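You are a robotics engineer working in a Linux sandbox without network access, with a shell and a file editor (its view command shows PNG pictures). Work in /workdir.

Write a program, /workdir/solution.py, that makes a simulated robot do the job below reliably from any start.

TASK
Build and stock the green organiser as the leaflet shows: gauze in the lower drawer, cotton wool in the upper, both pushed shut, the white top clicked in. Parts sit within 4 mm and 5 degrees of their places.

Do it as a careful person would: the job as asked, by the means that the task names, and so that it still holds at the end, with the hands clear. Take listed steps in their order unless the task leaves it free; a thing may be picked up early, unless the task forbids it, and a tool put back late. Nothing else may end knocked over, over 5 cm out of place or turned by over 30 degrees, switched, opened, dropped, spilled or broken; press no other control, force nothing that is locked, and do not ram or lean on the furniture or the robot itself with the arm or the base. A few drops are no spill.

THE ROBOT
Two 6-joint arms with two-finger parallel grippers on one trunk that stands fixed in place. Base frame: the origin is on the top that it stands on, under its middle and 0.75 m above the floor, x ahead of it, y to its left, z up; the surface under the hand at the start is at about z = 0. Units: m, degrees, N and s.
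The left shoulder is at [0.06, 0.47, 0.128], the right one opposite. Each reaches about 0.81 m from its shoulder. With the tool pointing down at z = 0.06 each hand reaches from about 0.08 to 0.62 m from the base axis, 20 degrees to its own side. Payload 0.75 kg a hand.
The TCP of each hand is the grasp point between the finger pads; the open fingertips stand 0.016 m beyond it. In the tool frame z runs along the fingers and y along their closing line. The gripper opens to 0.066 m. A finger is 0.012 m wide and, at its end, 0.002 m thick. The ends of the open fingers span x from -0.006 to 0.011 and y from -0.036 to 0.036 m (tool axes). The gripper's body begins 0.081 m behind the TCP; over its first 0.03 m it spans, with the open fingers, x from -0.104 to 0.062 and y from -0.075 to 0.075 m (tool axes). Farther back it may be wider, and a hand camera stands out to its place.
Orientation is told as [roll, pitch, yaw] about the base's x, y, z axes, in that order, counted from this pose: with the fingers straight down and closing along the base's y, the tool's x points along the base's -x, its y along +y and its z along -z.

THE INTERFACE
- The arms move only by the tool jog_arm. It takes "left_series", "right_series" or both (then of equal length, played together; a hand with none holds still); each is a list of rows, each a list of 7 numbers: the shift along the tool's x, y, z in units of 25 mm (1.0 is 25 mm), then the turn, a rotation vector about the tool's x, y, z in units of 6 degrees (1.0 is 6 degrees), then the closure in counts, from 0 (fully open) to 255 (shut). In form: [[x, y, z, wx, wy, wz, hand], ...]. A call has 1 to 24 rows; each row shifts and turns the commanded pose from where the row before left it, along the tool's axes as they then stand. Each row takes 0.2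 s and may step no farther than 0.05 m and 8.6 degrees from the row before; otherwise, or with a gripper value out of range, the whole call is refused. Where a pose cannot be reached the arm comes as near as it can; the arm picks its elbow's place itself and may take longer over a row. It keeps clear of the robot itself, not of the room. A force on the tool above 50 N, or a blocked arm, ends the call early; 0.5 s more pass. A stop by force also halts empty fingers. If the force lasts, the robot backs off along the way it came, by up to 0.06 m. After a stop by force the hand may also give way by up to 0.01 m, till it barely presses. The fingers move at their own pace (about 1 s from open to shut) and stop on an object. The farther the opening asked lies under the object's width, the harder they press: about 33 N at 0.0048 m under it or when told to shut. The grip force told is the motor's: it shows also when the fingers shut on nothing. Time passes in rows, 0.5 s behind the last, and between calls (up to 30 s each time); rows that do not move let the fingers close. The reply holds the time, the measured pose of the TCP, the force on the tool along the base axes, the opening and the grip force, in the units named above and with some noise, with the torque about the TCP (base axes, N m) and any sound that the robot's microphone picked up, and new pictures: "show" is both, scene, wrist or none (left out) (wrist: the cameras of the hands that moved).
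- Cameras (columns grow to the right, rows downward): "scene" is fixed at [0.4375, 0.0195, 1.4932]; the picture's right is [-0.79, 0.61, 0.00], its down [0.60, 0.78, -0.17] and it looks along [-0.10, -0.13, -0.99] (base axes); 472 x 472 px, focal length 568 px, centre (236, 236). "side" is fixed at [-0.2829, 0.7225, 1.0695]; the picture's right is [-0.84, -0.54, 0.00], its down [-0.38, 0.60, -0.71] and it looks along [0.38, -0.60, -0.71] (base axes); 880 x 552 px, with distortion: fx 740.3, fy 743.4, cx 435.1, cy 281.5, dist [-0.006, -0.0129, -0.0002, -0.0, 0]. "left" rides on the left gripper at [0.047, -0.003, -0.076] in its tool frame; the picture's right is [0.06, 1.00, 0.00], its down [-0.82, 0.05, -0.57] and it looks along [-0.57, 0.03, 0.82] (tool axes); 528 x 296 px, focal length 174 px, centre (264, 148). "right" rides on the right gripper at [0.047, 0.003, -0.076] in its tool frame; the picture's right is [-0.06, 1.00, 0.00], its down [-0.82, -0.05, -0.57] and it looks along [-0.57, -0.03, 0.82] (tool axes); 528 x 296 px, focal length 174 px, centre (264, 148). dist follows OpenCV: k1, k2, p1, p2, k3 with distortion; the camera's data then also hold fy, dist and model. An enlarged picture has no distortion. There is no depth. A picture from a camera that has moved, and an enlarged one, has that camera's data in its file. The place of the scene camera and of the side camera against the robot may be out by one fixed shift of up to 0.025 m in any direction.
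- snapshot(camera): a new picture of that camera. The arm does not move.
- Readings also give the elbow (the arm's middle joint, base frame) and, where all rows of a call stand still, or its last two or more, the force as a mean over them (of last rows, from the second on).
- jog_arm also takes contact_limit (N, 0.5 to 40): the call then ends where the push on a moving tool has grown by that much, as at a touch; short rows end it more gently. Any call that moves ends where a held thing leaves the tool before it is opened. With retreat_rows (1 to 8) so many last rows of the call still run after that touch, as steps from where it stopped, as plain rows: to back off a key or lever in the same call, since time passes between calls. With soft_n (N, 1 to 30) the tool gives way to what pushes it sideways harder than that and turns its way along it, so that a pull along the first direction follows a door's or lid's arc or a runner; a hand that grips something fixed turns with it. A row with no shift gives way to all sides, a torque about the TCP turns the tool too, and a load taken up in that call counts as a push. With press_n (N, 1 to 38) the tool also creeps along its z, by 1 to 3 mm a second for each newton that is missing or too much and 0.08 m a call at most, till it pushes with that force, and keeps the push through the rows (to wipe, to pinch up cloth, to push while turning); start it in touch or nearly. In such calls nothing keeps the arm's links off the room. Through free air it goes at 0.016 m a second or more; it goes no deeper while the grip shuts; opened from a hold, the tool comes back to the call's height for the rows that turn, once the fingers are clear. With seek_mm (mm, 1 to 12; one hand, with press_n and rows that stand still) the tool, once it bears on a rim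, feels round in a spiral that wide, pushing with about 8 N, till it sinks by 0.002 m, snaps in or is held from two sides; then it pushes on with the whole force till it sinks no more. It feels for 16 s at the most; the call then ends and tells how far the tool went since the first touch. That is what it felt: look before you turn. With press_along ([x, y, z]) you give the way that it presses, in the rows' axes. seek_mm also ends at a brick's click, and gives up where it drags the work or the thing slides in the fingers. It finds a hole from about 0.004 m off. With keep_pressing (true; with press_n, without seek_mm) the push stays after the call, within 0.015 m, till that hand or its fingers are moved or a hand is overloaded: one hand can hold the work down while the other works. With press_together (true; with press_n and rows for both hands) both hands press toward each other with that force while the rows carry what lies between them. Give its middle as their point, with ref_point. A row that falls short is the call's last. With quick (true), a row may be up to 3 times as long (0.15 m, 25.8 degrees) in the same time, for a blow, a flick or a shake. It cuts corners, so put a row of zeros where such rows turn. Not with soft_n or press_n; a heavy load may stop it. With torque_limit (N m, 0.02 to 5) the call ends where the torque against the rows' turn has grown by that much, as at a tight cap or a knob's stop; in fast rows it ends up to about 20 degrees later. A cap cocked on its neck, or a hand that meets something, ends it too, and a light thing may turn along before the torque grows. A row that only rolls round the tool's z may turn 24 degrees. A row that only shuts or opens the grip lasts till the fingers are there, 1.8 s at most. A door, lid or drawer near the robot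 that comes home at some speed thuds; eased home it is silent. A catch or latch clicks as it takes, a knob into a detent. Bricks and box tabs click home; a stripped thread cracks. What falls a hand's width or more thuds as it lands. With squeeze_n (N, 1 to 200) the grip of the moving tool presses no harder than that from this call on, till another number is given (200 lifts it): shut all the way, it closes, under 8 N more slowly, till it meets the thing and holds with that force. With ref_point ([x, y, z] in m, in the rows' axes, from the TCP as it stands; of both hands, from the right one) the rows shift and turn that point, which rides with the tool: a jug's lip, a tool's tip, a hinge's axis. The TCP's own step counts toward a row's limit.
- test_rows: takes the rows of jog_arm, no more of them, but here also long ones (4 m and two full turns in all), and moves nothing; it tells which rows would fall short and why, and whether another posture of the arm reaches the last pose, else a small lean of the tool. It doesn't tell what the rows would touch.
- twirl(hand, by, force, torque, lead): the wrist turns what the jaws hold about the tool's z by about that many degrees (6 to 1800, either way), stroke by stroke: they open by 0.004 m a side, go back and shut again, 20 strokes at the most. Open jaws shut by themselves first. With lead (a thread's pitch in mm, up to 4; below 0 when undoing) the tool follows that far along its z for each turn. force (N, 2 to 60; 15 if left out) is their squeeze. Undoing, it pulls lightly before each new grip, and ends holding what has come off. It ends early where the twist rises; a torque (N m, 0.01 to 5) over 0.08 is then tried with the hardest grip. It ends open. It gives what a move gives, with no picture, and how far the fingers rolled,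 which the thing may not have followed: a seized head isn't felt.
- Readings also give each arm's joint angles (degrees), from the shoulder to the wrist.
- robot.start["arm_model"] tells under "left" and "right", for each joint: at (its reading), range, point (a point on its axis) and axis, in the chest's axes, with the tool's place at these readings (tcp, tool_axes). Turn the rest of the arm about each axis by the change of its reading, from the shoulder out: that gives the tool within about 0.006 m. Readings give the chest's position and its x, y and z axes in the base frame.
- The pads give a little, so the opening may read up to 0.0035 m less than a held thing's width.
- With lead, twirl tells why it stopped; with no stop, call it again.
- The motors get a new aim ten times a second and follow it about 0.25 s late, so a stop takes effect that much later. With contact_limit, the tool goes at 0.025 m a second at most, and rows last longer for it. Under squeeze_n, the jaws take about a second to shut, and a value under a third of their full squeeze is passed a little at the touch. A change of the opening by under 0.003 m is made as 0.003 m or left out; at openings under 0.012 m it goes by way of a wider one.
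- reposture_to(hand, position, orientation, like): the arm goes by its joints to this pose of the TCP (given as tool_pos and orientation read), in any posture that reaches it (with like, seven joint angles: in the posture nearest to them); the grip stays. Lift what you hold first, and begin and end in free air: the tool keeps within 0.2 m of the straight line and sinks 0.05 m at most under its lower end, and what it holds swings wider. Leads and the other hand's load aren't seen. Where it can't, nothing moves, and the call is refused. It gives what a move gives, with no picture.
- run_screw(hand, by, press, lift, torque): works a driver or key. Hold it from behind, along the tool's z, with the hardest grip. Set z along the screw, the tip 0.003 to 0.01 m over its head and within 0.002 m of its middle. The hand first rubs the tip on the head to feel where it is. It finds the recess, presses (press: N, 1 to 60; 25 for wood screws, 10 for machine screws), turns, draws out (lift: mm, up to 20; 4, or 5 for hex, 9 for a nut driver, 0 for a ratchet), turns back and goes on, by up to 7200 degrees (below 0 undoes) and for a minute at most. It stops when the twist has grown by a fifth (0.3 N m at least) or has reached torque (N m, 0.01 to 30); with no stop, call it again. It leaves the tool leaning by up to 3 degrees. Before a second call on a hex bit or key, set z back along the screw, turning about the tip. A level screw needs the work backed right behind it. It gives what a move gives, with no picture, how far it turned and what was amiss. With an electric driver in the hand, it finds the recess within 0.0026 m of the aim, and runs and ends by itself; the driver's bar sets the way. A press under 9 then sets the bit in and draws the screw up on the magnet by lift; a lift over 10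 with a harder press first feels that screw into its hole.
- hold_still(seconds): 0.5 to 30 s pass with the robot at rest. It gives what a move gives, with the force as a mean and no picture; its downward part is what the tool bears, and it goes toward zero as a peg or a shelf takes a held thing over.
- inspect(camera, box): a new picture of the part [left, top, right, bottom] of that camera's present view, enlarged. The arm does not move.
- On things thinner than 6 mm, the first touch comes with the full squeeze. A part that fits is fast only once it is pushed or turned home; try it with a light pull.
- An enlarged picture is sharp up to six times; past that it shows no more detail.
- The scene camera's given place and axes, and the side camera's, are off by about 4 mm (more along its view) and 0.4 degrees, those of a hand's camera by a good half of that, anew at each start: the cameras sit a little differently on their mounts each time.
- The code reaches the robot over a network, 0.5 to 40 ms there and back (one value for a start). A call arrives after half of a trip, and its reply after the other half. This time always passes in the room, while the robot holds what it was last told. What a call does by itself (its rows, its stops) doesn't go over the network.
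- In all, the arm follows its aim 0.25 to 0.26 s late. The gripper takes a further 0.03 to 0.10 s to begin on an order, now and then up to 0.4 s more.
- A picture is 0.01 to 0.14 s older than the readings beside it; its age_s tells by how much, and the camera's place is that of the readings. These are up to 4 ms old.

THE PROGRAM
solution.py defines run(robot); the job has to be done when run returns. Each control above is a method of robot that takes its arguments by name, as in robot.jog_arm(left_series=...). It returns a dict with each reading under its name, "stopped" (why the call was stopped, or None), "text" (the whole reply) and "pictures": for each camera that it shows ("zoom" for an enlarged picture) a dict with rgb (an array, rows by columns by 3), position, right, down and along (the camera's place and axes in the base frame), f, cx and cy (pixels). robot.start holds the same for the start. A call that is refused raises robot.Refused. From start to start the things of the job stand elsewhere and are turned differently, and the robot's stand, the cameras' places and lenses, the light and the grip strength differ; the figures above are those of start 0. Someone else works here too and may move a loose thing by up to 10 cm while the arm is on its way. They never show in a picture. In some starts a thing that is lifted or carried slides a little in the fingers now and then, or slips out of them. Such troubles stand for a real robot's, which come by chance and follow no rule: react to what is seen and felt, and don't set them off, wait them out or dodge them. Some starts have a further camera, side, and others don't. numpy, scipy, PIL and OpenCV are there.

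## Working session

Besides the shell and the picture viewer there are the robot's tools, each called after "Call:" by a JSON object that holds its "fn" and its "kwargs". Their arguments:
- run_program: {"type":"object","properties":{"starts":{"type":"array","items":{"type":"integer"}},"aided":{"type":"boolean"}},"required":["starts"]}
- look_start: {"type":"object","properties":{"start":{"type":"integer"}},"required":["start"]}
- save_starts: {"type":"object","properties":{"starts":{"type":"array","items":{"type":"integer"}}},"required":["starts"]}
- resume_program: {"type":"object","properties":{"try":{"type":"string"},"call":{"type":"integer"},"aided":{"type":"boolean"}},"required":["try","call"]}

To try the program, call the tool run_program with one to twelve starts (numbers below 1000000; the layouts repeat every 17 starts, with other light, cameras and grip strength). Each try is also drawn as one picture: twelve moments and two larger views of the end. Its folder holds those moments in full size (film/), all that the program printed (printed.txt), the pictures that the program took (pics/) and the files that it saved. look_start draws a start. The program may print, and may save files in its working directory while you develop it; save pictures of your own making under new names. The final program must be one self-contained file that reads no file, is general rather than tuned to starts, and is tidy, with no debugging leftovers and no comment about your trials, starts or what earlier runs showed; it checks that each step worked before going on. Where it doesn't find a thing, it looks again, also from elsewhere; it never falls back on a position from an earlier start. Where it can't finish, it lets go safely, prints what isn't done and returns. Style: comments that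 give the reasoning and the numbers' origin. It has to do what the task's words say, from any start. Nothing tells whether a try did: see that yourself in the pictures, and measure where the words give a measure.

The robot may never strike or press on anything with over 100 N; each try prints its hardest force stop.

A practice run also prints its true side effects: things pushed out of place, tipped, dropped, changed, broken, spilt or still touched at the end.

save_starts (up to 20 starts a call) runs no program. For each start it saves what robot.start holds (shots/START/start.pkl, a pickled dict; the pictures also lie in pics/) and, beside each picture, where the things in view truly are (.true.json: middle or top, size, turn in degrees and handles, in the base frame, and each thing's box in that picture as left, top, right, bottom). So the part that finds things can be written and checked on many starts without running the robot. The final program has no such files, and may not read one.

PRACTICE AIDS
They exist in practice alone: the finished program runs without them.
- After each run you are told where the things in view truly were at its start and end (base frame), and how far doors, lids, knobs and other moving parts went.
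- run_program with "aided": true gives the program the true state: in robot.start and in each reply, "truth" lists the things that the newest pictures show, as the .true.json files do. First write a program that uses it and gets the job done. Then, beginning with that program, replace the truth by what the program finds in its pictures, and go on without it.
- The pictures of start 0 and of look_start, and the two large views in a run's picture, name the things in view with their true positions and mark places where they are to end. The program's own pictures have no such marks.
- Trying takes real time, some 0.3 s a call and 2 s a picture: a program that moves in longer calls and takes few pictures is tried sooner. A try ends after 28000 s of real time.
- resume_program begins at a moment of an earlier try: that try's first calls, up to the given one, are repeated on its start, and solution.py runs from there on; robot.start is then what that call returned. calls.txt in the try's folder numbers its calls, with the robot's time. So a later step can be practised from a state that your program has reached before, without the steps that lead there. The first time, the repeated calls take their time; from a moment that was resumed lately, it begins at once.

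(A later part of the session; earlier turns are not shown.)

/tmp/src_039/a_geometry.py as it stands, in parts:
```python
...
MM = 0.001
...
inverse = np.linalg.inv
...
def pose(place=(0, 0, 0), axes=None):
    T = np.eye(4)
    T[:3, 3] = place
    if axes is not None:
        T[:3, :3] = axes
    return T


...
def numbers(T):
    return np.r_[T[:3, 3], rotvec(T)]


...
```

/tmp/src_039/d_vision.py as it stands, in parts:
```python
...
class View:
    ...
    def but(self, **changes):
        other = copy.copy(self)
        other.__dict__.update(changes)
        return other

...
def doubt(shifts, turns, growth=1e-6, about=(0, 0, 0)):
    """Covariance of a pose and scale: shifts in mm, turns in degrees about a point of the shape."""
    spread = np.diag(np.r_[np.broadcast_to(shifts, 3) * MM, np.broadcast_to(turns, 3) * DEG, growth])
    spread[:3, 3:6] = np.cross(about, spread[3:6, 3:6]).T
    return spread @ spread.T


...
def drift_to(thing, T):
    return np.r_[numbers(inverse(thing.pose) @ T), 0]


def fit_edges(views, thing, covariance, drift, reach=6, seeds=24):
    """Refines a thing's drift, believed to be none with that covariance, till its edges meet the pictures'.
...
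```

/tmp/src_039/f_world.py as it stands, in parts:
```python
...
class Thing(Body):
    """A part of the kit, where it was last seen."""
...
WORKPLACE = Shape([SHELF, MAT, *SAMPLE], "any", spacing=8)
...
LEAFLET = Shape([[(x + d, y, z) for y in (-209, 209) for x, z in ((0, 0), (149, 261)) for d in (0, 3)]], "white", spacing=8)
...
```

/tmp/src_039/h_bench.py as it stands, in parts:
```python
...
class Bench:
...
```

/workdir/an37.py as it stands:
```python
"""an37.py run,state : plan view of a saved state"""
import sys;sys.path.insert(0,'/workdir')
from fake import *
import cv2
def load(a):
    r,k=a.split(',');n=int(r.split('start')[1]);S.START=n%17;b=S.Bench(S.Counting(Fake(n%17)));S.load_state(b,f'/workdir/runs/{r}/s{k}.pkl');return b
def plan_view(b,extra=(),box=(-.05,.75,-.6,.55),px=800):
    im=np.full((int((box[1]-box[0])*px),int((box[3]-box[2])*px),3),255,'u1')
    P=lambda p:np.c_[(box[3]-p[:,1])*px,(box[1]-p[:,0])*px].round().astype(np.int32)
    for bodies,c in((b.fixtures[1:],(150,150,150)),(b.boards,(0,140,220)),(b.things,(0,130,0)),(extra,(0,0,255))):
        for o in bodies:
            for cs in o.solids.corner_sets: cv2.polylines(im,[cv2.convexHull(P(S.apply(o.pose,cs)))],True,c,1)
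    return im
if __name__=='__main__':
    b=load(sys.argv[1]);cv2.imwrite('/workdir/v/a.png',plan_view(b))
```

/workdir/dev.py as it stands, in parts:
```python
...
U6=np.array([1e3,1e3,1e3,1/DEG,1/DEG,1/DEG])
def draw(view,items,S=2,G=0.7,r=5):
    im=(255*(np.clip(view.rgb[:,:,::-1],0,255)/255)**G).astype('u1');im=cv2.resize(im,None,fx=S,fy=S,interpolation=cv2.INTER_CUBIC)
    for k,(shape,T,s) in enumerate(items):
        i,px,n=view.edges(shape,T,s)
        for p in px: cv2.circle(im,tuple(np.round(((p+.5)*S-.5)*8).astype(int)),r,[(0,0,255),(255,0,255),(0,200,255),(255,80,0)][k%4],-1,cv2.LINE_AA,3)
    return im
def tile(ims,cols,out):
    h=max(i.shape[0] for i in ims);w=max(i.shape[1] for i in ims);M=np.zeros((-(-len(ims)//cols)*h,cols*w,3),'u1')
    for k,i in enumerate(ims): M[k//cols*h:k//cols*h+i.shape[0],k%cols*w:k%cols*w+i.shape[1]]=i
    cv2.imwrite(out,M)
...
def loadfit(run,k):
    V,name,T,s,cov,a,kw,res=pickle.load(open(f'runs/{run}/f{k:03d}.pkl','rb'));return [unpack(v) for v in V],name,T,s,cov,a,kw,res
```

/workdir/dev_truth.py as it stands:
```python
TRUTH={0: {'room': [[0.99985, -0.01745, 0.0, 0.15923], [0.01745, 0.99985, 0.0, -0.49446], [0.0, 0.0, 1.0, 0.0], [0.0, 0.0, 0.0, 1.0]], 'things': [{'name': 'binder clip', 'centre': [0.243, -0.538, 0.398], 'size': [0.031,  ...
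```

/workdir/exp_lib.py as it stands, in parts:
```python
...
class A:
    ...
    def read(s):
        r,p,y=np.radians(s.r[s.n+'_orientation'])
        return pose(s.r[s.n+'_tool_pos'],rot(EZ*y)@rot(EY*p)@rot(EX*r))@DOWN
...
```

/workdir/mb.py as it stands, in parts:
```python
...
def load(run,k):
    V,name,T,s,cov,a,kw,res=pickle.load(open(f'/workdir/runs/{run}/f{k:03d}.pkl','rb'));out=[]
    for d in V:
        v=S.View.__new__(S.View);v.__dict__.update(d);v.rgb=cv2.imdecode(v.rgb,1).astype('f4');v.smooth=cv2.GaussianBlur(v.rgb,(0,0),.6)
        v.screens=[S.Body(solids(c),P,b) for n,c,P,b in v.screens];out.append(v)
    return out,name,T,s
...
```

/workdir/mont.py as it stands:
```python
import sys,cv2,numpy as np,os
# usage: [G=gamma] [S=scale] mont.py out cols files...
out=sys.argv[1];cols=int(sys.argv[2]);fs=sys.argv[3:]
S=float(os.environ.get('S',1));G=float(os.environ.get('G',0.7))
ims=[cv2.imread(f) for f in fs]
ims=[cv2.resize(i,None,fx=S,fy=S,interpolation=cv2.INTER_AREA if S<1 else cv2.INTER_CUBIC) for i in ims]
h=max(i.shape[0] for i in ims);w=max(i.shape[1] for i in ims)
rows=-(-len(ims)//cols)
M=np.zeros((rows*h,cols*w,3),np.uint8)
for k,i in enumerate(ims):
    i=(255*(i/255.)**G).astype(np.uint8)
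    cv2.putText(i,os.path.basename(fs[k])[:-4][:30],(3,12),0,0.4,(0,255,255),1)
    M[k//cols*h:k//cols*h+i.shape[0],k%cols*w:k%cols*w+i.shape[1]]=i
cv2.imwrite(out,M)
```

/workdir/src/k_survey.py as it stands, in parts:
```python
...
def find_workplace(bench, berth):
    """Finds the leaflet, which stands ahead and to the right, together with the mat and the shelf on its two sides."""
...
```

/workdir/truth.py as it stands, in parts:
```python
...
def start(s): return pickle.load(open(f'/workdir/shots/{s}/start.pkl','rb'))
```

```bash
cd /workdir && python3 an37.py 042_start255,080 && cat an73.py && python3 mont.py v/b.png 2 v/a.png $(ls runs/042_start255/pics/*scene*.png | head -1)
```

```text
"""re-plan each job's first plan of earlier runs with the present source; env ONLY=regex"""
from an37 import *
import re,time
S.say=lambda *a:None; S.save_state=lambda b:None
def job(b,name,k=0):
    ts=[x for x in b.loose if x.name==name];t=ts[0]
    if 'divider' in name: return S.DividerJob(b,t,[d for d in S.DIVIDERS if d.name==name][0])
    return S.HANDLING[t.shape](b,t,*[S.RAIL]*(name in('upper drawer','cotton wool')))
if __name__=='__main__':
  for r in sys.argv[1:]:
    txt=open(f'/workdir/runs/{r}/printed.txt').read();pos=0;out=[]
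    for name in [d.name for d in S.DIVIDERS]+['lower drawer','gauze','upper drawer','cotton wool','bottle','top']:
        c0=int(re.search(r'c(\d+)\]',txt[pos:])[1]) if pos else 0
        n=min(k for k in (int(f.split('/s')[-1][:-4]) for f in S.os.popen(f'ls /workdir/runs/{r}/s[0-9]*.pkl').read().split()) if k>=c0)
        if re.search(os.environ.get('ONLY','.'),name):
            b=load(f'{r},{n:03d}');j=job(b,name);t0=time.time();old=re.search(r'plan (\w+) .* cost \[([\d.]+)',txt[pos:])
            try:
                e=j.prepare() or j
                if e is not j or S.COST[0]>float(old[2])+1 or S.COST[0]>S.AWKWARD: out.append(f'{name}: {type(e).__name__} {e.thing.name} {S.COST[0]} (was {old and old.groups()}) {time.time()-t0:.0f}s')
            except S.Setback as s: out.append(f'{name}: NONE (was {old and old.groups()})')
        m=re.search(rf'c\d+\] do DONE \w+Job {name}',txt[pos:])
        if not m: break
        pos+=m.start()
    if out: print(r,'L',int(r.split('start')[1])%17,out,flush=True)
```

View /workdir/v/b.png

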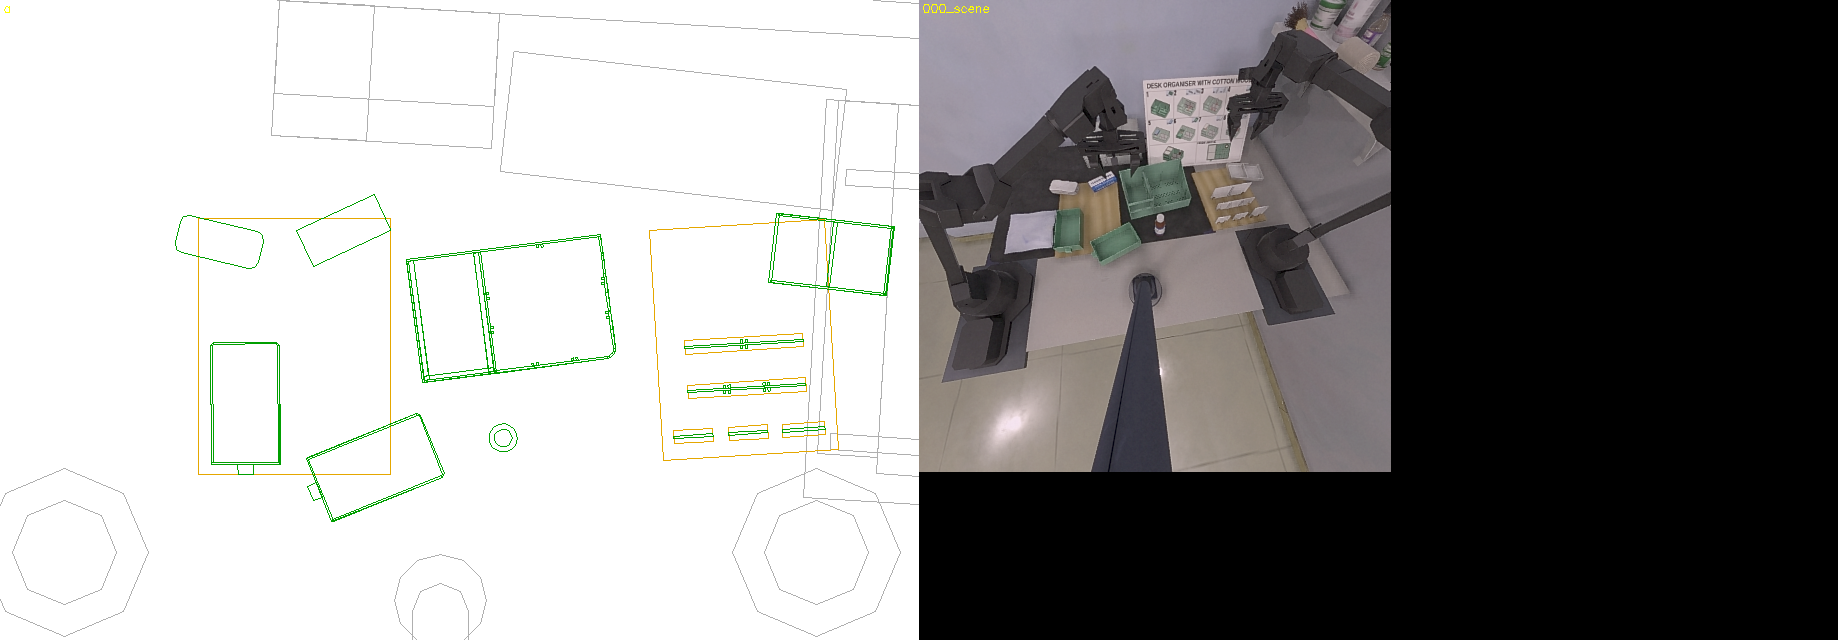

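```bash
cd /workdir && cat src/k_survey.py; cat an87.py; cat an88.py
```

```text
# --------------------------------------------------------------------------------------
# Finding things
# --------------------------------------------------------------------------------------

NEARBY = grid((-6 * MM, 6 * MM), (-6 * MM, 6 * MM), 2 * MM)


class Overview:
    """A whole picture, as maps that speak for (above 0) or against an edge or a colour.
    They say nothing where a known body hides the given height."""

    PAD = 300

    def __init__(self, view, height):
        self.view, self.colours = view, colour_maps(view)
        cells = np.dstack(np.meshgrid(*(np.arange(1.5, side, 4) for side in view.size)))
        self.clear = cv2.resize(view.shows(view.at_height(cells, height), 0).astype(np.float32), tuple(view.size))
        edges = (edge_maps(view, 1.6) / 0.4).clip(0, 1)   # so that a pale thing's edges count as much as any
        maps = (np.dstack([edges, *self.colours.values()]) - 0.5) * self.clear[..., None]
        self.maps = np.pad(np.moveaxis(maps, -1, 0).copy(), [(0, 0)] + [(self.PAD, self.PAD)] * 2)
        self.wide = view.but(centre=view.centre + self.PAD, size=view.size + 2 * self.PAD, screens=[])

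    def slide(self, thing, T, shifts):
        """The thing's best likeness (-1 to 1) at any of the shifts from a pose, and the pose that has it."""
        def some(index, count):
            return index[::len(index) // count + 1]

        def agreement(pixels, channels):
            cells = pixels.round().astype(int) @ strides + channels * self.maps[0].size
            return self.maps.take(slides[:, None] + cells, mode="clip").sum(1) / max(len(cells), 1)

        shape, wide = thing.shape, self.wide
        middle, strides = thing.placed(T).centre, (1, wide.size[0])
        slides = (wide.pixels(middle + shifts) - wide.pixels(middle)).round().astype(int) @ strides
        index, pixels, normals = wide.edges(shape, T, thing.scale)
        sharp = some(np.flatnonzero(shape.weight[index] > 0.5), 150)
        colours = [agreement(some(spots, 60), 8 + list(self.colours).index(name))
                   for name, spots in wide.skin(shape, T, thing.scale)] or [0]
        likeness = agreement(pixels[sharp], direction_of(normals[sharp])) + (np.mean(colours, 0) + np.min(colours, 0)) / 2
        return likeness.max(), pose(shifts[likeness.argmax()]) @ T

    def best(self, thing, poses, shifts):
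        return max((self.slide(thing, T, shifts) for T in poses), key=lambda item: item[0])

    def spot(self, thing, places):
        """The likeliest few poses of a thing that rests on a level grid of places, with their likeness."""
        view, shape = self.view, thing.shape
        height = view.camera[2, 3] - places[0, 2]
        size = round(norm(shape.high - shape.low) * view.f / height)
        hint = np.min([ndimage.maximum_filter(ndimage.uniform_filter(self.colours[name] * self.clear, 5), size // 2)
                       for name in set(shape.colours) & set(self.colours)], axis=0)
        places = places[view.but(screens=[]).shows(places)]
        places = places[sample(hint, view.pixels(places + shape.middle[2] * EZ)) > 0.4]
        patches = places[:, :2] // (height / 5) @ (1, 100)   # within a patch the shape looks much the same
        found = []
        for patch, rest in itertools.product(np.unique(patches), RESTS[shape]):
            anchor = places[patches == patch].mean(0)
            # With so many steps to a half turn, no corner is missed by over 7 mm.
            count = math.ceil(np.ptp(apply(rest, shape.corners)[:, :2], axis=0).max() / (9 * MM))
            poses = (level(*anchor, k * math.pi / count) @ scaled(rest, thing.scale) for k in range(2 * count))
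            found += [self.slide(thing, T, places[patches == patch] - anchor) for T in poses]
        chosen = []
        for _, T in sorted(found, key=lambda item: -item[0]):
            if len(chosen) < 10 and all(np.abs(thing.placed(T).corners - other.corners).max() > 40 * MM for other in chosen):
                chosen.append(thing.placed(T))
        return sorted((self.best(thing, other.yawed(4, 2), NEARBY) for other in chosen), key=lambda item: -item[0])[:3]


def find_workplace(bench, berth):
    """Finds the leaflet, which stands ahead and to the right, together with the mat and the shelf on its two sides."""
    bench.fixtures = []
    view = bench.look(None)
    guess, overview = Thing("leaflet", LEAFLET, shift(0.55, -0.25, bench.table), 1.0, berth), Overview(view, bench.table)
    # The leaflet leans on the far wall, about 0.36 m along the shelf and, less surely, 0.19 m out from it.
    stand = np.array([0.362, 0.19, 0])
    covariance, found = doubt((6, 15, 1), (0.2, 0.2, 2), about=stand), []
    for y in (-0.2, -0.1, 0, 0.1):   # the hands may hide its ends, so several places along the wall are tried
        likeness, T = overview.best(guess, guess.yawed(18, 1), grid((-0.2, 0.2), (y, y + 0.1), 4 * MM))
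        first = locate(view, guess.placed(T), doubt((12, 12, 1), (0.2, 0.2, 2)), 12, guess.placed(T).yawed(4, 1))
        leaflet, workplace = guess.placed(first.pose), Thing("workplace", WORKPLACE, first.pose @ pose(-stand), 1.0)
        starts = (first.pose @ level(0, aside * MM, 0, yaw * DEG) @ pose(-stand)
                  for aside in range(-24, 25, 12) for yaw in (-3, -1, 1, 3))
        rest = view.but(screens=[*view.screens, leaflet])
        second = likeliest(fit_edges([rest], workplace, covariance, drift_to(workplace, T)) for T in starts)
        found.append((100 * likeness + first.evidence + second.evidence, second.pose, leaflet))
    bench.furnish(*max(found, key=lambda item: item[0])[1:])


def sight_shell(bench):
    """Takes the shell to be where the scene camera sees it, which may be 25 mm out."""
    clear_view(bench)
    bench.things = []
    shell = bench.shell
    for _, T in Overview(bench.look(None), bench.table).spot(shell, bench.tabletop(6 * MM)):
        view = bench.look(None, shell.placed(T).corners, 30 * MM)
        fit = likeliest(locate(view, Thing(shell.name, SHELL, T, scale), doubt((10, 10, 1), (0.3, 0.3, 3), 0.02), 20)
                        for scale in np.arange(0.96, 1.21, 0.03))
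        if fit.match > 0.5:
            shell.resize(fit.pose, fit.scale)
            return bench.things.append(shell)
    raise Setback("the shell is not in sight")


def get_bearings(bench):
    """Finds the shell and the furniture, and by how much the arms and all cameras are out."""
    shell, lens = bench.shell, bench.lenses["scene"]
    for _ in range(4):
        find_workplace(bench, 10 * MM)
        try:
            sight_shell(bench)
            before = lens.pixels(shell.corners)
            calibrate(bench)
            clear_view(bench)
        except Setback as setback:
            print(setback)
            continue
        view = bench.look(None, shell.corners, 40 * MM)
        seen = shell.placed(locate(view, shell, doubt(15, 0.6), 60, depths=(0.98, 1, 1.02)).pose)
        if np.abs(lens.pixels(seen.corners) - before).max() < 2:   # else it has been moved meanwhile
            lens.camera, bench.shell_origin = pose(shell.centre - seen.centre) @ lens.camera, shell.pose
            return find_workplace(bench, 5 * MM)
    raise Setback("the arms and cameras could not be calibrated on the shell")


def clear_view(bench):
    """Swings each arm to where it hides the least of the table from the scene camera."""
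    places = grid((0.15, 0.65), (-0.6, 0.45), 30 * MM)
    for arm in bench.arms:
        def cost(q):
            return 0.02 * sweep(q, arm.joints) - bench.lenses["scene"].but(screens=arm.bodies(q)).shows(places).mean()

        arm.travel_to_any(sorted([arm.joints, *arm.stations(500)], key=cost))


def outlooks(bench):
    """Whole pictures of the table: from the scene camera, then from the hands at one place after another."""
    clear_view(bench)
    yield bench.look(None)
    for target in ((0.45, -0.48), (0.45, 0.3), (0.55, -0.1), (0.22, -0.35), (0.2, 0.2), (0.2, -0.05)):
        target = np.array([*target, bench.table])
        arm = bench.free_arm(target)
        postures = sorted(arm.viewpoints(target, (0.3, 0.42), (0, 50)), key=lambda q: -arm.chain.tool(q)[2, 3])
        with suppress(Setback):
            arm.travel_to_any(postures)
            arm.set_opening(FULL_OPENING)
            yield bench.look(arm)


def lookalikes(bench, view, thing):
    """What looks like a thing in a view: on the table, or on the shell's rim if it may have fallen there."""
    # Others may lie in the shell or on the rack, but the shell must not be taken for a drawer.
    yield from Overview(view, bench.table + (1 if thing.shape is DRAWER else 14) * MM).spot(thing, bench.tabletop(6 * MM))
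    if thing.haunts and thing.shape in (GAUZE, COTTON, TOP):
        x, y, z = bench.shell.solids.high
        rim = apply(bench.shell.pose @ shift(z=z), grid((-x, x), (-y, y), 6 * MM))
        yield from Overview(view, rim[0, 2] + 5 * MM).spot(thing, rim)


def search(bench):
    """Looks for the lost things. What looks like one from afar is examined from near by."""
    bench.unseen = [Body(ANYWHERE, pose())]
    for strictness in (1.0, 0.6, 0.4):
        for view in outlooks(bench):
            for thing in list(bench.lost):
                least = strictness * LIKENESS.get(thing.shape, 0.55)
                if any(likeness > least and examine(bench, thing, T) for likeness, T in lookalikes(bench, view, thing)):
                    view.screens.append(thing)
            if not bench.lost:
                return


def roll_call(bench):
    """Sees whether all things are still where they were, and finds those that are not."""
    bench.call("hold_still", seconds=1.0)   # fingers that have lost a thing take that long to shut
    view = bench.look(None)
    for thing in (bench.shell, *bench.loose):
        if thing in bench.things and thing.shape in LIKENESS and not bench.holds(thing):
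            overview = Overview(view.without(thing), thing.centre[2])
            shown = overview.view.shows(apply(thing.pose, thing.shape.skin * thing.scale)).mean()
            if shown > 0.5 and overview.slide(thing, thing.pose, NEARBY)[0] < 0.6 * shown * LIKENESS[thing.shape]:
                thing.haunts = [thing.pose]
                bench.lose(thing)
    try:
        for thing in list(bench.lost):
            any(examine(bench, thing, T) for T in thing.haunts if norm((thing.placed(T).centre - thing.centre)[:2]) < 0.1)
        if bench.lost:
            search(bench)
    finally:
        bench.unseen = []


def unpack(bench, rack):
    """Replaces the rack by its dividers, and notes the boards, which low fingers and drawers must keep off."""
    view = bench.look(None)
    places = bench.tabletop(4 * MM)
    wood = sample(ndimage.minimum_filter(colour_maps(view)["wood"], 3), view.pixels(places)) > 0.8
    places = places[wood & view.shows(places) & (rack.solids.distance(apply(inverse(rack.pose), places)) > 20 * MM)]
    places = places[np.linalg.norm(places - np.median(places, axis=0), axis=1) < 0.25]
    pegs = [box((-d.length / 2, d.length / 2), (-8, 8), (0, 12.5)) + (*d.racked, BOARD) for d in DIVIDERS]
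    bench.boards = [Body(Solids([rack.solids.corner_sets[0], *np.multiply(pegs, MM * rack.scale)]), rack.pose)]
    if len(places) > 100:
        outline = cv2.boxPoints(cv2.minAreaRect(places[:, :2].astype(np.float32)))
        bench.boards.append(Body(Solids([prism(outline, (0, BOARD * MM * rack.scale))]), shift(z=bench.table)))
    dividers = [Thing(d.name, d.shape, rack.pose @ rack.at(*d.racked, BOARD), rack.scale) for d in DIVIDERS]
    bench.things = [thing for thing in bench.things if thing is not rack] + dividers
    return dividers
"""start of a run offline: an87.py start"""
exec(open('dev.py').read())
exec(open('dev_truth.py').read())
class R:
    class Refused(Exception): pass
    def __init__(s,n): s.start=pickle.load(open(f'shots/{n}/start.pkl','rb'))
n=int(sys.argv[1]);b=Bench(R(n))
view=View(b.robot.start['pictures']['scene'],b.lenses['scene'].camera,b.screens(None))
b.look=lambda e:view;find_workplace(b,10*MM)
Rm=np.array(TRUTH[n%17]['room']);print(b.workplace[:3,3],Rm[:3,3],numbers(inverse(Rm)@b.workplace)*U6, b.fixtures[2].pose[:3,3])
for arm in b.arms:
    st=arm.stations(500);print(arm.name,len(st),arm.is_free(st,arm.obstacles()).sum(),[int(arm.is_free(st,[o]).sum()) for o in arm.obstacles()])
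cv2.imwrite('v/a.png',draw(view,[(LEAFLET,b.fixtures[2].pose,1),(WORKPLACE,b.workplace,1)],2))
"""first room fit on saved starts: an88.py part"""
exec(open('dev.py').read())
exec(open('dev_truth.py').read())
if os.path.exists('alt.py'): exec(open('alt.py').read())
class R:
    class Refused(Exception): pass
    def __init__(s,n): s.start=pickle.load(open(f'shots/{n}/start.pkl','rb'))
ns=sorted(int(d) for d in os.listdir('shots') if d.isdigit())
if os.environ.get('NS'): ns=list(map(int,os.environ['NS'].split()))
P=np.array([[0,0,0],[.41,.55,0]]);t0=time.time();E=[]
for n in ns[int(sys.argv[1])::2]:
    b=Bench(R(n));view=View(b.robot.start['pictures']['scene'],b.lenses['scene'].camera,b.screens(None))
    b.look=lambda e:view;find_workplace(b,10*MM)
    Rm=np.array(TRUTH[n%17]['room']);e=((apply(b.workplace,P)-apply(Rm,P))[:,:2].ravel()*1e3).round().astype(int)
    l=(apply(inverse(Rm),b.fixtures[2].pose[:3,3])[:2]*1e3).round()-(362,190)
    E.append(np.abs(e).max());"margins" in dir() and margins(Rm,(n,n%17))
    if E[-1]>38 or os.environ.get('NS'): print(n,n%17,e,'leaflet',l,flush=True)
print(len(E),'mean',np.mean(E),'time',(time.time()-t0)/len(E))
```

Call:
{"fn": "save_starts", "kwargs": {"starts": [255]}}

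```text
shots/255: start.pkl, pics/000_scene.true.json, pics/000_right.true.json, pics/000_left.true.json, pics/000_side.true.json
```

```bash
cd /workdir && cat dev.py | head -60; grep -n "WORKPLACE\|LEAFLET" -r src | cut -c1-200; sed -n '/^LEAFLET/,/^$/p;/^WORKPLACE/,/^$/p' src/c_models.py; sed -n '/def furnish/,/^    def [a-z]/p' src/h_bench.py src/f_world.py
```

```text
import pickle,sys,time,glob,json,os
for f in sorted(glob.glob('/workdir/src/[a-z]_*.py')): exec(compile(open(f).read(),f,'exec'))
np.set_printoptions(precision=2,suppress=True,linewidth=200)
U6=np.array([1e3,1e3,1e3,1/DEG,1/DEG,1/DEG])
def draw(view,items,S=2,G=0.7,r=5):
    im=(255*(np.clip(view.rgb[:,:,::-1],0,255)/255)**G).astype('u1');im=cv2.resize(im,None,fx=S,fy=S,interpolation=cv2.INTER_CUBIC)
    for k,(shape,T,s) in enumerate(items):
        i,px,n=view.edges(shape,T,s)
        for p in px: cv2.circle(im,tuple(np.round(((p+.5)*S-.5)*8).astype(int)),r,[(0,0,255),(255,0,255),(0,200,255),(255,80,0)][k%4],-1,cv2.LINE_AA,3)
    return im
def tile(ims,cols,out):
    h=max(i.shape[0] for i in ims);w=max(i.shape[1] for i in ims);M=np.zeros((-(-len(ims)//cols)*h,cols*w,3),'u1')
    for k,i in enumerate(ims): M[k//cols*h:k//cols*h+i.shape[0],k%cols*w:k%cols*w+i.shape[1]]=i
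    cv2.imwrite(out,M)
def read_pose(r,n):
    a,b,c=np.radians(r[n+'_orientation']);return pose(r[n+'_tool_pos'],rot(EZ*c)@rot(EY*b)@rot(EX*a))@DOWN
def unpack(d):
    v=View.__new__(View);v.__dict__.update(d);v.rgb=cv2.imdecode(d['rgb'],1).astype('f4');v.smooth=cv2.GaussianBlur(v.rgb,(0,0),.6)
    v.screens=[]
    for n,c,T,b in d['screens']: B=Body(Solids(c),T,b);B.name=n;v.screens.append(B)
    return v
def loadfit(run,k):
    V,name,T,s,cov,a,kw,res=pickle.load(open(f'runs/{run}/f{k:03d}.pkl','rb'));return [unpack(v) for v in V],name,T,s,cov,a,kw,res
src/f_world.py:55:WORKPLACE = Shape([SHELF, MAT, *SAMPLE], "any", spacing=8)
src/f_world.py:62:LEAFLET = Shape([[(x + d, y, z) for y in (-209, 209) for x, z in ((0, 0), (149, 261)) for d in (0, 3)]], "white", spacing=8)
src/k_survey.py:75:    guess, overview = Thing("leaflet", LEAFLET, shift(0.55, -0.25, bench.table), 1.0, berth), Overview(view, bench.table)
src/k_survey.py:82:        leaflet, workplace = guess.placed(first.pose), Thing("workplace", WORKPLACE, first.pose @ pose(-stand), 1.0)
    def furnish(self, workplace, leaflet):
        self.workplace = workplace
        self.fixtures = [Body(TABLE, shift(z=self.table)), Body(MAST, pose(), 5 * MM), leaflet]
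        self.fixtures += [Body(PEDESTAL, pose(arm.chain.shoulder)) for arm in self.arms]
        self.fixtures += [Body(solids, workplace, leaflet.berth) for solids in FURNITURE]

    def bodies(self, but=None):
```

```bash
cd /workdir && cat src/f_world.py | sed -n 35,80p; cat > an89.py <<'EOF'
"""final room fit of a dev run: an89.py run fitno"""
exec(open('dev.py').read())
exec(open('dev_truth.py').read())
class R:
    class Refused(Exception): pass
    def __init__(s,n): s.start=pickle.load(open(f'shots/{n}/start.pkl','rb'))
run=sys.argv[1];n=int(run.split('start')[1]);b=Bench(R(n))
V,name,T,s,cov,a,kw,res=loadfit(run,int(sys.argv[2]));view=V[0];b.table=T[2,3]
b.look=lambda e:view;find_workplace(b,5*MM)
Rm=np.array(TRUTH[n%17]['room']);Rm[2,3]=b.table;print(b.workplace[:3,3],Rm[:3,3],numbers(inverse(Rm)@b.workplace)*U6, b.fixtures[2].pose[:3,3])
tile([draw(view,[(LEAFLET,b.fixtures[2].pose,1),(WORKPLACE,b.workplace,1),(WORKPLACE,Rm,1)],2),draw(view,[],2)],2,'v/a.png')
EOF
python3 an89.py 042_start255 30
```

```text
        other.pose = T
        return other

    def yawed(self, limit, step):
        return swivelled(self.pose, self.centre, EZ, range(-limit, limit + 1, step))

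    def at(self, x=0.0, y=0.0, z=0.0):
        """A shift given in the model's mm."""
        return pose(np.array([x, y, z]) * MM * self.scale)


def meet(a, b, room=4 * MM):
    """Do two bodies come nearer than that?"""
    return a.solids.gaps(b.solids, (inverse(a.pose) @ b.pose)[None], room)[0] < room


# The workplace (mm). Its frame lies on the table under the shelf's near front corner, x along the shelf.
SHELF = box((-6, 492), (-168, 0), (369, 390))
MAT = box((17, 576), (204, 1027), (-0.5, 0))
SAMPLE = [box((415, 575), (425, 677), (0, 45)), box((415, 575), (581, 677), (45, 110))]   # a finished organiser
WORKPLACE = Shape([SHELF, MAT, *SAMPLE], "any", spacing=8)
# To be kept off: the shelf with what stands on it, the sample with some room to spare, the two walls and the shelf's brackets.
FURNITURE = [solids_mm(SHELF, box((30, 492), (-168, -90), (390, 520)), box((50, 492), (-90, -15), (390, 440))),
             solids_mm(*[box((x, 576), (y, 690), (0, z)) for x, y, z in ((407, 415, 52), (407, 572, 118), (460, 415, 118))]),
             solids_mm(box((-300, 620), (-200, -168), (0, 700))), solids_mm(box((576, 620), (-200, 1200), (0, 700)))]
FURNITURE += [solids_mm([(x + d, y, z) for d in (-10, 10) for y, z in ((-168, 227), (-150, 227), (-168, 369), (-30, 369))])
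              for x in (66, 397)]
LEAFLET = Shape([[(x + d, y, z) for y in (-209, 209) for x, z in ((0, 0), (149, 261)) for d in (0, 3)]], "white", spacing=8)
TABLE = solids_mm(box((-600, 1200), (-1200, 1200), (-200, 0)))
CLUTTER = 135 * MM       # no part of the kit is taller, even standing on a board
ANYWHERE = solids_mm(box((180, 800), (-600, 600), (0, 121)), box((0, 180), (-340, 340), (0, 121)))   # where parts may stand
WORK_AREA = (-0.03, 0.68), (-0.65, 0.62)
[ 0.13 -0.45 -0.  ] [ 0.16 -0.49 -0.  ] [-23.96  40.47  -0.06  -0.12  -0.01  -4.36] [ 0.51 -0.28 -0.  ]
```

View /workdir/v/a.png

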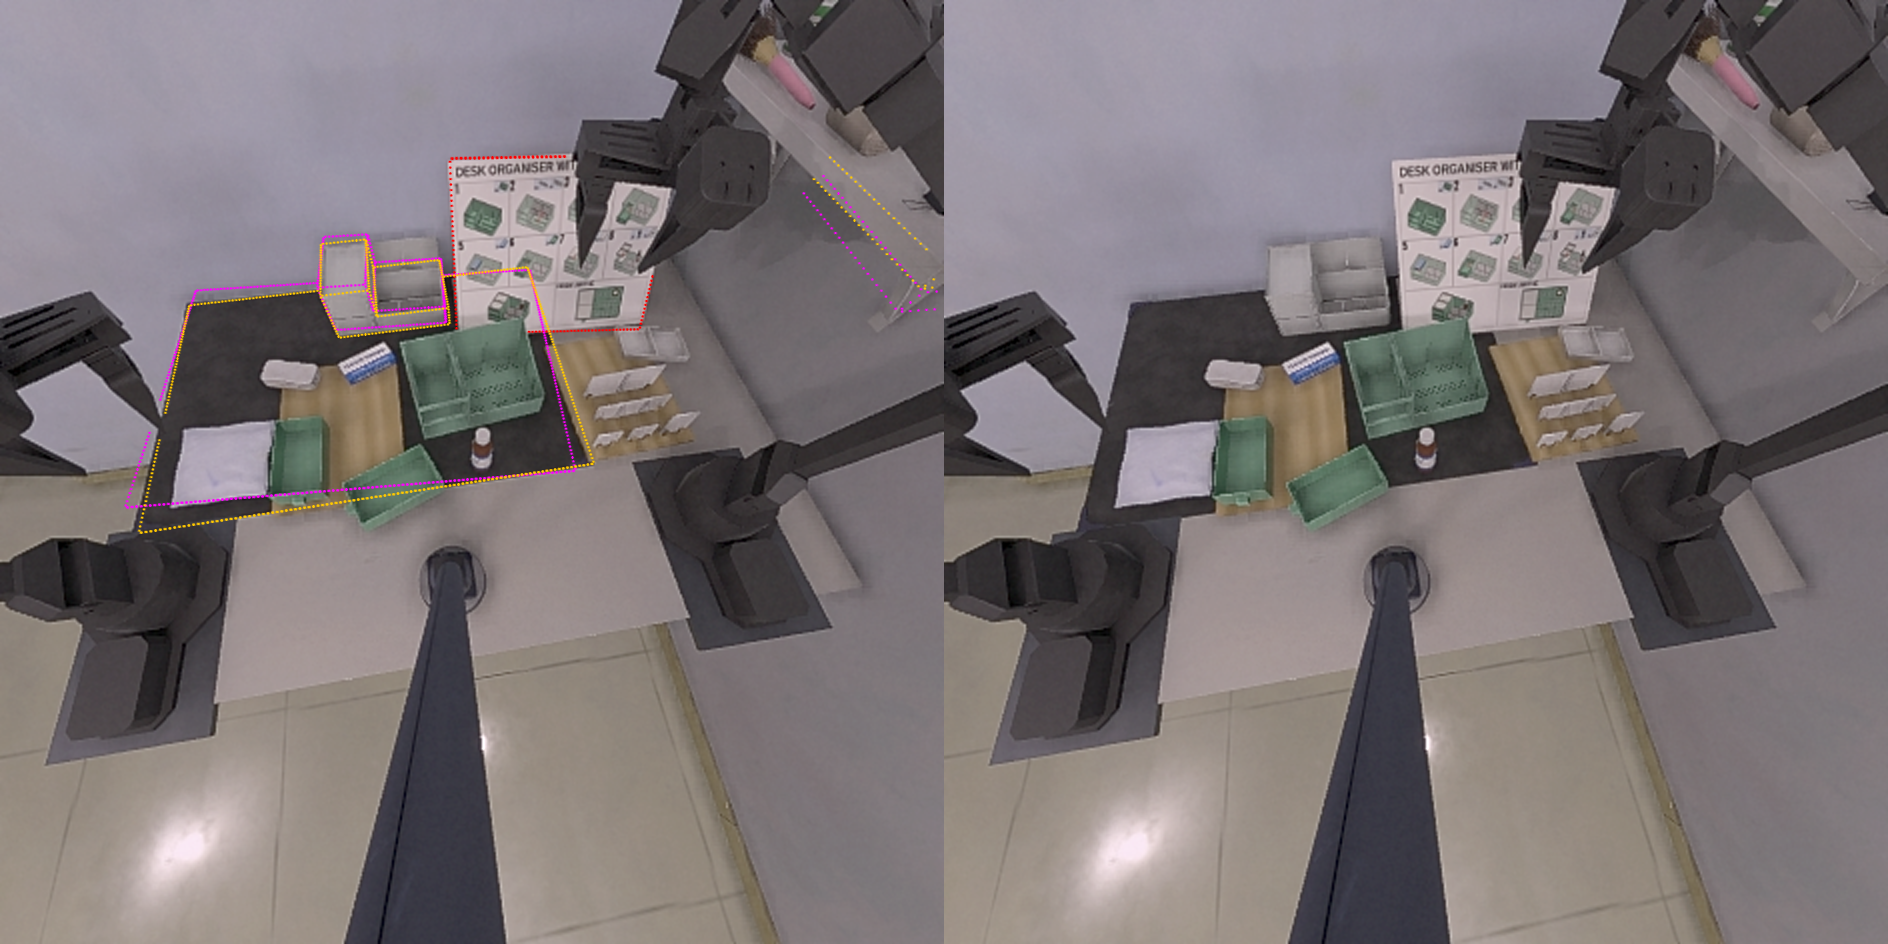

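```bash
cd /workdir && cat >> an89.py <<'EOF'
if len(sys.argv)>3:
    leaflet=b.fixtures[2];print('leaflet in room',numbers(inverse(Rm)@leaflet.pose)*U6)
    stand=np.array([0.362, 0.19, 0]);w=Thing("workplace", WORKPLACE, leaflet.pose @ pose(-stand), 1.0)
    rest = view.but(screens=[*view.screens, leaflet])
    for T0 in (Rm,b.workplace):
        f=fit_edges([rest],w,doubt((6, 15, 1), (0.2, 0.2, 2), about=stand),drift_to(w,T0))
        print(f.match,f.evidence,numbers(inverse(Rm)@f.pose)*U6)
    print([s.name for s in view.screens])
EOF
python3 an89.py 042_start255 30 1; sed -n '/^class Fit/,/^def triangulate/p' src/d_vision.py
```

```text
[ 0.13 -0.45 -0.  ] [ 0.16 -0.49 -0.  ] [-23.96  40.47  -0.06  -0.12  -0.01  -4.36] [ 0.51 -0.28 -0.  ]
leaflet in room [356.11 205.81   0.05  -0.05   0.    -7.6 ]
0.3493105482689733 -4.90306955318659 [-8.13  5.76  1.64  0.09  0.13 -0.63]
0.23525255018625374 -9.693405648087436 [-26.85  40.47  -0.15  -0.09  -0.02  -4.46]
['shell', '', '', '', '', '', '', '', '', '', '']
class Fit:
    pose: np.ndarray
    scale: float
    match: float = 0.0            # share of the expected edges that a picture shows; of several, the worst
    support: float = 0.0          # weighted number of edge points found, likewise
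    covariance: np.ndarray = None
    evidence: float = -np.inf     # support beyond what chance gives, less a price for straying from the belief
    drift: np.ndarray = None      # shift, turn and growth from the belief, for one view after another
    view: View = None             # the first of the views

    @property
    def is_sound(self):
        return self.match > 0.42 and self.support > 12

    def beats(self, other):
        return self.evidence > 1.2 * other.evidence + 5

    def weakest_match(self, shape):
        """The match in the direction where it is worst. If a long thing has been shifted
        lengthwise, its sides still match, but its ends do not."""
        offers = self.view and edge_offers(self.view, shape, self.pose, self.scale, 3)
        if not offers:
            return 0.0
        place, merit, weight, _ = offers
        normals = self.view.edges(shape, self.pose, self.scale)[2]
        met = edges_met(place, merit, 1.5)
        return eigh((normals.T * weight * met) @ normals + np.eye(2), (normals.T * weight) @ normals + 2 * np.eye(2))[0][0]

    def has_slid(self, shape):
        """Would the shape fit much better up to 100 mm farther along its length?"""
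        def evidence(step):
            offers = edge_offers(self.view, shape, self.pose @ pose(step * MM * lengthwise), self.scale, 4)
            return (edges_met(*offers[:2], 2.5) - CHANCE) @ offers[2] if offers else 0.0

        lengthwise = np.eye(3)[np.argmax(shape.high - shape.low)]
        return max(evidence(step) for step in range(-99, 100, 3) if abs(step) > 10) > 1.2 * evidence(0) + 5


def edges_met(place, merit, blur):
    return (merit * np.exp(-0.5 * (place / blur) ** 2)).max(1)


def likeliest(fits):
    return max(fits, key=lambda fit: fit.evidence)


def drift_to(thing, T):
    return np.r_[numbers(inverse(thing.pose) @ T), 0]


def fit_edges(views, thing, covariance, drift, reach=6, seeds=24):
    """Refines a thing's drift, believed to be none with that covariance, till its edges meet the pictures'.

    Thin walls give double edges and so false minima; several seeds are annealed side by side.
    """
    fit = failure = Fit(thing.pose, thing.scale, covariance=covariance, drift=0 * drift)
    random = np.random.default_rng(0)
    # Neighbouring points err alike, so their pull is reckoned as that of points 1.5 px in doubt.
    stiffness = inverse(covariance) * 1.5 ** 2
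    for span, count in ((reach, seeds), (max(3, reach / 2), seeds // 2 + 1), (2, 1)):
        offers = [edge_offers(view, thing.shape, thing.pose @ small(d), thing.scale * (1 + d[6]), span)
                  for view, d in zip(views, drift.reshape(-1, 7))]
        if None in offers:
            return failure
        places, merits, weights, motions = zip(*offers)
        place, merit, weight, motion = *map(np.concatenate, (places, merits, weights)), block_diag(*motions)
        seed_spread = inverse((motion.T * weight) @ motion / weight.sum() * 16 / span ** 2 + stiffness / 2)
        steps = random.standard_normal((count, len(drift))) @ np.linalg.cholesky((seed_spread + seed_spread.T) / 2).T
        steps[0] = 0
        for blur in np.geomspace(span / 2.5, 0.6, 8):
            miss = place - (steps @ motion.T)[..., None]
            share = merit * np.exp(-0.5 * np.minimum((miss / blur) ** 2, 60))
            met = share.max(-1)
            share *= (weight / (share.sum(-1) + 0.15))[..., None]
            normal = (motion.T * share.sum(-1)[:, None]) @ motion + stiffness
            pull = (share * miss).sum(-1) @ motion - (drift + steps) @ stiffness
            steps += np.linalg.solve(normal, pull[..., None])[..., 0]
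        evidence = (met - CHANCE) @ weight - 0.3 * np.einsum("si,ij,sj->s", drift + steps, stiffness, drift + steps)
        best = np.argmax(evidence)
        drift = np.ravel([[*numbers(small(d) @ small(step)), d[6] + step[6]]
                          for d, step in zip(drift.reshape(-1, 7), steps[best].reshape(-1, 7))])
        supports = block_diag(*weights) @ met[best]
        fit = Fit(thing.pose @ small(drift), thing.scale * (1 + drift[6]), min(supports / list(map(sum, weights))), min(supports),
                  inverse(normal[best]) * 1.5 ** 2, evidence[best], drift, views[0])
    return fit


def edge_maps(view, blur):
    """How near each pixel lies to an edge of each of eight directions, less the clutter there."""
    log = np.log(view.smooth + 20)   # makes edges equally strong in dim and in bright light
    dx, dy = (cv2.Sobel(log, cv2.CV_32F, *order, scale=1 / 8) for order in ((1, 0), (0, 1)))
    xx, yy, xy = ((a * b).mean(-1) for a, b in ((dx, dx), (dy, dy), (dx, dy)))
    angle = 0.5 * np.arctan2(2 * xy, xx - yy)
    merit = (xx + yy) / (xx + yy + 0.04 ** 2)
    maps = np.dstack([cv2.GaussianBlur(merit * np.cos(angle - k * math.pi / 8) ** 16, (0, 0), blur) for k in range(8)])
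    return (maps - 0.7 * maps.mean(-1, keepdims=True)) * max(blur, 1)


def direction_of(normals):
    return np.round(np.arctan2(normals[..., 1], normals[..., 0]) * 8 / math.pi).astype(int) % 8


def search_edges(view, shape, variants, scale, reach, depths, keep=4):
    """Poses that are worth refining: the outline of each variant of the pose, at several
    relative distances, is slid over the picture by up to `reach` px."""
    pad = reach + 60
    maps = np.pad(edge_maps(view, 1.6), ((pad, pad), (pad, pad), (0, 0)))
    steps = np.arange(-reach, reach + 1, 2)
    slides = ((steps[:, None] * maps.shape[1] + steps) * 8).ravel()
    typical = variants[len(variants) // 2]
    index = view.edges(shape, typical, scale)[0]
    index = index[shape.weight[index] > 0.5]
    if len(index) < 8:
        return []
    index = index[np.linspace(0, len(index) - 1, min(len(index), 400)).astype(int)]
    middle, eye = apply(typical, shape.points[index].mean(0) * scale), view.camera[:3, 3]
    found = []
    for variant, depth in itertools.product(variants, depths):
        T = pose((middle - eye) * (depth - 1)) @ variant
        points = apply(T, shape.points[index] * scale)
        pixels = view.pixels(points)
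        tangents = view.pixels(points + MM * shape.along[index] @ T[:3, :3].T) - pixels
        columns, rows = (np.clip(pixels.round(), -59, view.size + 58).astype(int) + pad).T
        cells = (rows * maps.shape[1] + columns) * 8 + direction_of(tangents[:, ::-1] * (1, -1))
        score = maps.ravel()[slides[:, None] + cells].mean(1).reshape(len(steps), -1)
        score *= 1 - 0.15 * np.add.outer(steps ** 2, steps ** 2) / reach ** 2   # along a straight edge, all slides do alike
        peaks = np.argwhere((score == ndimage.maximum_filter(score, 3)) & (score >= 0.85 * score.max()))
        found += [(score[r, c], T, np.array([steps[c], steps[r]])) for r, c in peaks]
    chosen = []
    for _, T, slide in sorted(found, key=lambda item: -item[0]):
        if len(chosen) < keep and all(norm(slide - other) > 4 for _, other in chosen):
            chosen.append((T, slide))
    poses = []
    for T, slide in chosen:
        old, new = unit(view.rays([view.pixels(middle), view.pixels(middle) + slide]))
        poses.append(pose(eye, rot(np.cross(old, new))) @ pose(-eye) @ T)
    return poses


def locate(view, thing, covariance, reach=0, variants=None, depths=(1,)):
    """Fits a thing near where it is believed to be; with `reach` (px) its outline is searched for first."""
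    view = view.without(thing)
    stray = thing.shape.roughness * view.f / norm(thing.centre - view.camera[:3, 3])
    if stray > 1:
        view, reach = view.shrunk(stray), round(reach / stray)
    starts = [thing.pose]
    if reach:
        starts += search_edges(view, thing.shape, variants or [thing.pose], thing.scale, reach, depths)
    best = likeliest(fit_edges([view], thing, covariance, drift_to(thing, start)) for start in starts)
    return fit_edges([view], thing, covariance, best.drift, 4)


def triangulate(views, thing, covariance, *search):
```

```bash
cd /workdir && python3 - <<'EOF'
exec(open('dev.py').read())
exec(open('dev_truth.py').read())
j=json.load(open('shots/255/pics/000_scene.true.json'))
for t in (j if isinstance(j,list) else j['things']): print(str(t)[:230])
print(TRUTH[0].keys())
EOF
grep -h "get_bearings" runs/0[34]*/printed.txt | sed 's/.*room//; s/\[array.*//' | tr -d '[]' | awk '{printf "%.0f,%.0f,%.1f ", $1,$2,$3}'
```

```text
{'name': 'green organiser shell', 'centre': [0.368, -0.09, 0.051], 'size': [0.245, 0.155, 0.102], 'yaw': -82.0, 'tilt': 0, 'foot_top_z': [0.0, 0.102], 'box': [200, 158, 272, 220]}
{'name': 'tall long divider', 'centre': [0.323, -0.381, 0.042], 'size': [0.148, 0.01, 0.067], 'yaw': -86.0, 'tilt': 1, 'foot_top_z': [0.008, 0.075], 'box': [292, 182, 333, 199]}
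{'name': 'low long divider', 'centre': [0.268, -0.384, 0.03], 'size': [0.148, 0.01, 0.044], 'yaw': -86.0, 'tilt': 0, 'foot_top_z': [0.008, 0.053], 'box': [296, 197, 336, 210]}
{'name': 'tall short divider', 'centre': [0.217, -0.455, 0.039], 'size': [0.053, 0.003, 0.061], 'yaw': -86.0, 'tilt': 0, 'foot_top_z': [0.008, 0.069], 'box': [329, 206, 350, 217]}
{'name': 'low short divider', 'centre': [0.208, -0.317, 0.029], 'size': [0.049, 0.003, 0.041], 'yaw': -86.0, 'tilt': 0, 'foot_top_z': [0.008, 0.049], 'box': [296, 216, 312, 223]}
{'name': 'low short divider', 'centre': [0.212, -0.386, 0.029], 'size': [0.049, 0.003, 0.041], 'yaw': -86.0, 'tilt': 0, 'foot_top_z': [0.008, 0.049], 'box': [313, 212, 329, 220]}
{'name': 'surgical spirit bottle', 'centre': [0.205, -0.08, 0.056], 'size': [0.035, 0.035, 0.112], 'yaw': 8.0, 'tilt': 0, 'foot_top_z': [0.0, 0.112], 'box': [236, 214, 246, 236]}
{'name': 'green drawer', 'centre': [0.243, 0.243, 0.029], 'size': [0.085, 0.164, 0.04], 'yaw': -90.0, 'tilt': 0, 'foot_top_z': [0.009, 0.049], 'box': [134, 208, 165, 253]}
{'name': 'green drawer', 'centre': [0.167, 0.086, 0.029], 'size': [0.085, 0.164, 0.04], 'yaw': -158.0, 'tilt': 0, 'foot_top_z': [0.009, 0.049], 'box': [171, 223, 222, 266]}
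{'name': 'gauze pack', 'centre': [0.463, 0.121, 0.019], 'size': [0.05, 0.108, 0.02], 'yaw': -155.0, 'tilt': 0, 'foot_top_z': [0.009, 0.029], 'box': [169, 172, 198, 193]}
{'name': 'folded cotton wool', 'centre': [0.453, 0.276, 0.021], 'size': [0.049, 0.108, 0.025], 'yaw': 165.0, 'tilt': 0, 'foot_top_z': [0.009, 0.033], 'box': [131, 180, 161, 195]}
{'name': 'organiser top', 'centre': [0.433, -0.492, 0.016], 'size': [0.086, 0.148, 0.017], 'yaw': -6.0, 'tilt': 6, 'foot_top_z': [0.0, 0.032], 'box': [307, 162, 345, 181]}
{'name': 'divider board', 'centre': [0.328, -0.38, 0.01], 'size': [0.218, 0.287, 0.021], 'yaw': -86.0, 'tilt': 0, 'foot_top_z': [0.0, 0.021], 'box': [273, 168, 348, 231]}
{'name': 'organiser leaflet', 'centre': [0.608, -0.296, 0.134], 'size': [0.42, 0.193, 0.265], 'yaw': -92.0, 'tilt': 1, 'foot_top_z': [0.0, 0.267], 'box': [224, 75, 332, 166]}
{'name': 'binder clip', 'centre': [0.243, -0.538, 0.398], 'size': [0.031, 0.048, 0.017], 'yaw': -9.0, 'tilt': 0, 'foot_top_z': [0.389, 0.406]}
{'name': 'drawer board', 'centre': [0.317, 0.181, 0.004], 'size': [0.237, 0.323, 0.009], 'yaw': -90.0, 'tilt': 0, 'foot_top_z': [0.0, 0.009], 'box': [136, 182, 202, 258]}
dict_keys(['room', 'things', 'leaflet'])
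-2,0,-0.2 6,-7,0.1 1,-7,0.9 -0,-2,0.1 -2,-5,0.1 4,-5,1.4 10,1,0.3 3,3,-0.3 -7,4,-0.1 -5,6,0.0 2,1,0.0 3,5,-0.2 -3,-4,-0.8 4,-5,-0.2 0,-5,1.4 -5,2,0.3 -7,-3,0.2 -8,5,0.2 -6,5,-0.0 -2,-5,-0.7 5,-6,-0.2 -5,2,0.3 6,59,0.2 4,-0,-0.0 2,-4,-0.7 -8,5,0.3 7,4,-0.8 5,3,-0.3 -6,-3,0.6 -2,-0,0.8 -0,5,0.6 -0,2,-0.0 -1,-2,0.2 6,3,-0.1 1,-4,0.0 -5,-0,-0.3 6,-4,-0.1 -5,-4,0.6 -1,-2,0.2 6,3,-0.1 0,-4,-0.0 -3,6,0.0 -1,-4,0.1 -5,-23,0.5 -2,-1,0.8 15,-1,0.3 5,2,-0.2 -8,-1,0.1 -1,1,0.6 -1,5,0.2 1,-2,-0.5 -3,-3,-0.0 6,11,0.0 3,0,-0.2 -12,-0,-0.4 1,1,0.8 -5,8,-0.0 -4,-3,-0.2 -2,1,0.0 4,5,-0.3 -3,-3,-0.2 -24,40,-4.4 
```

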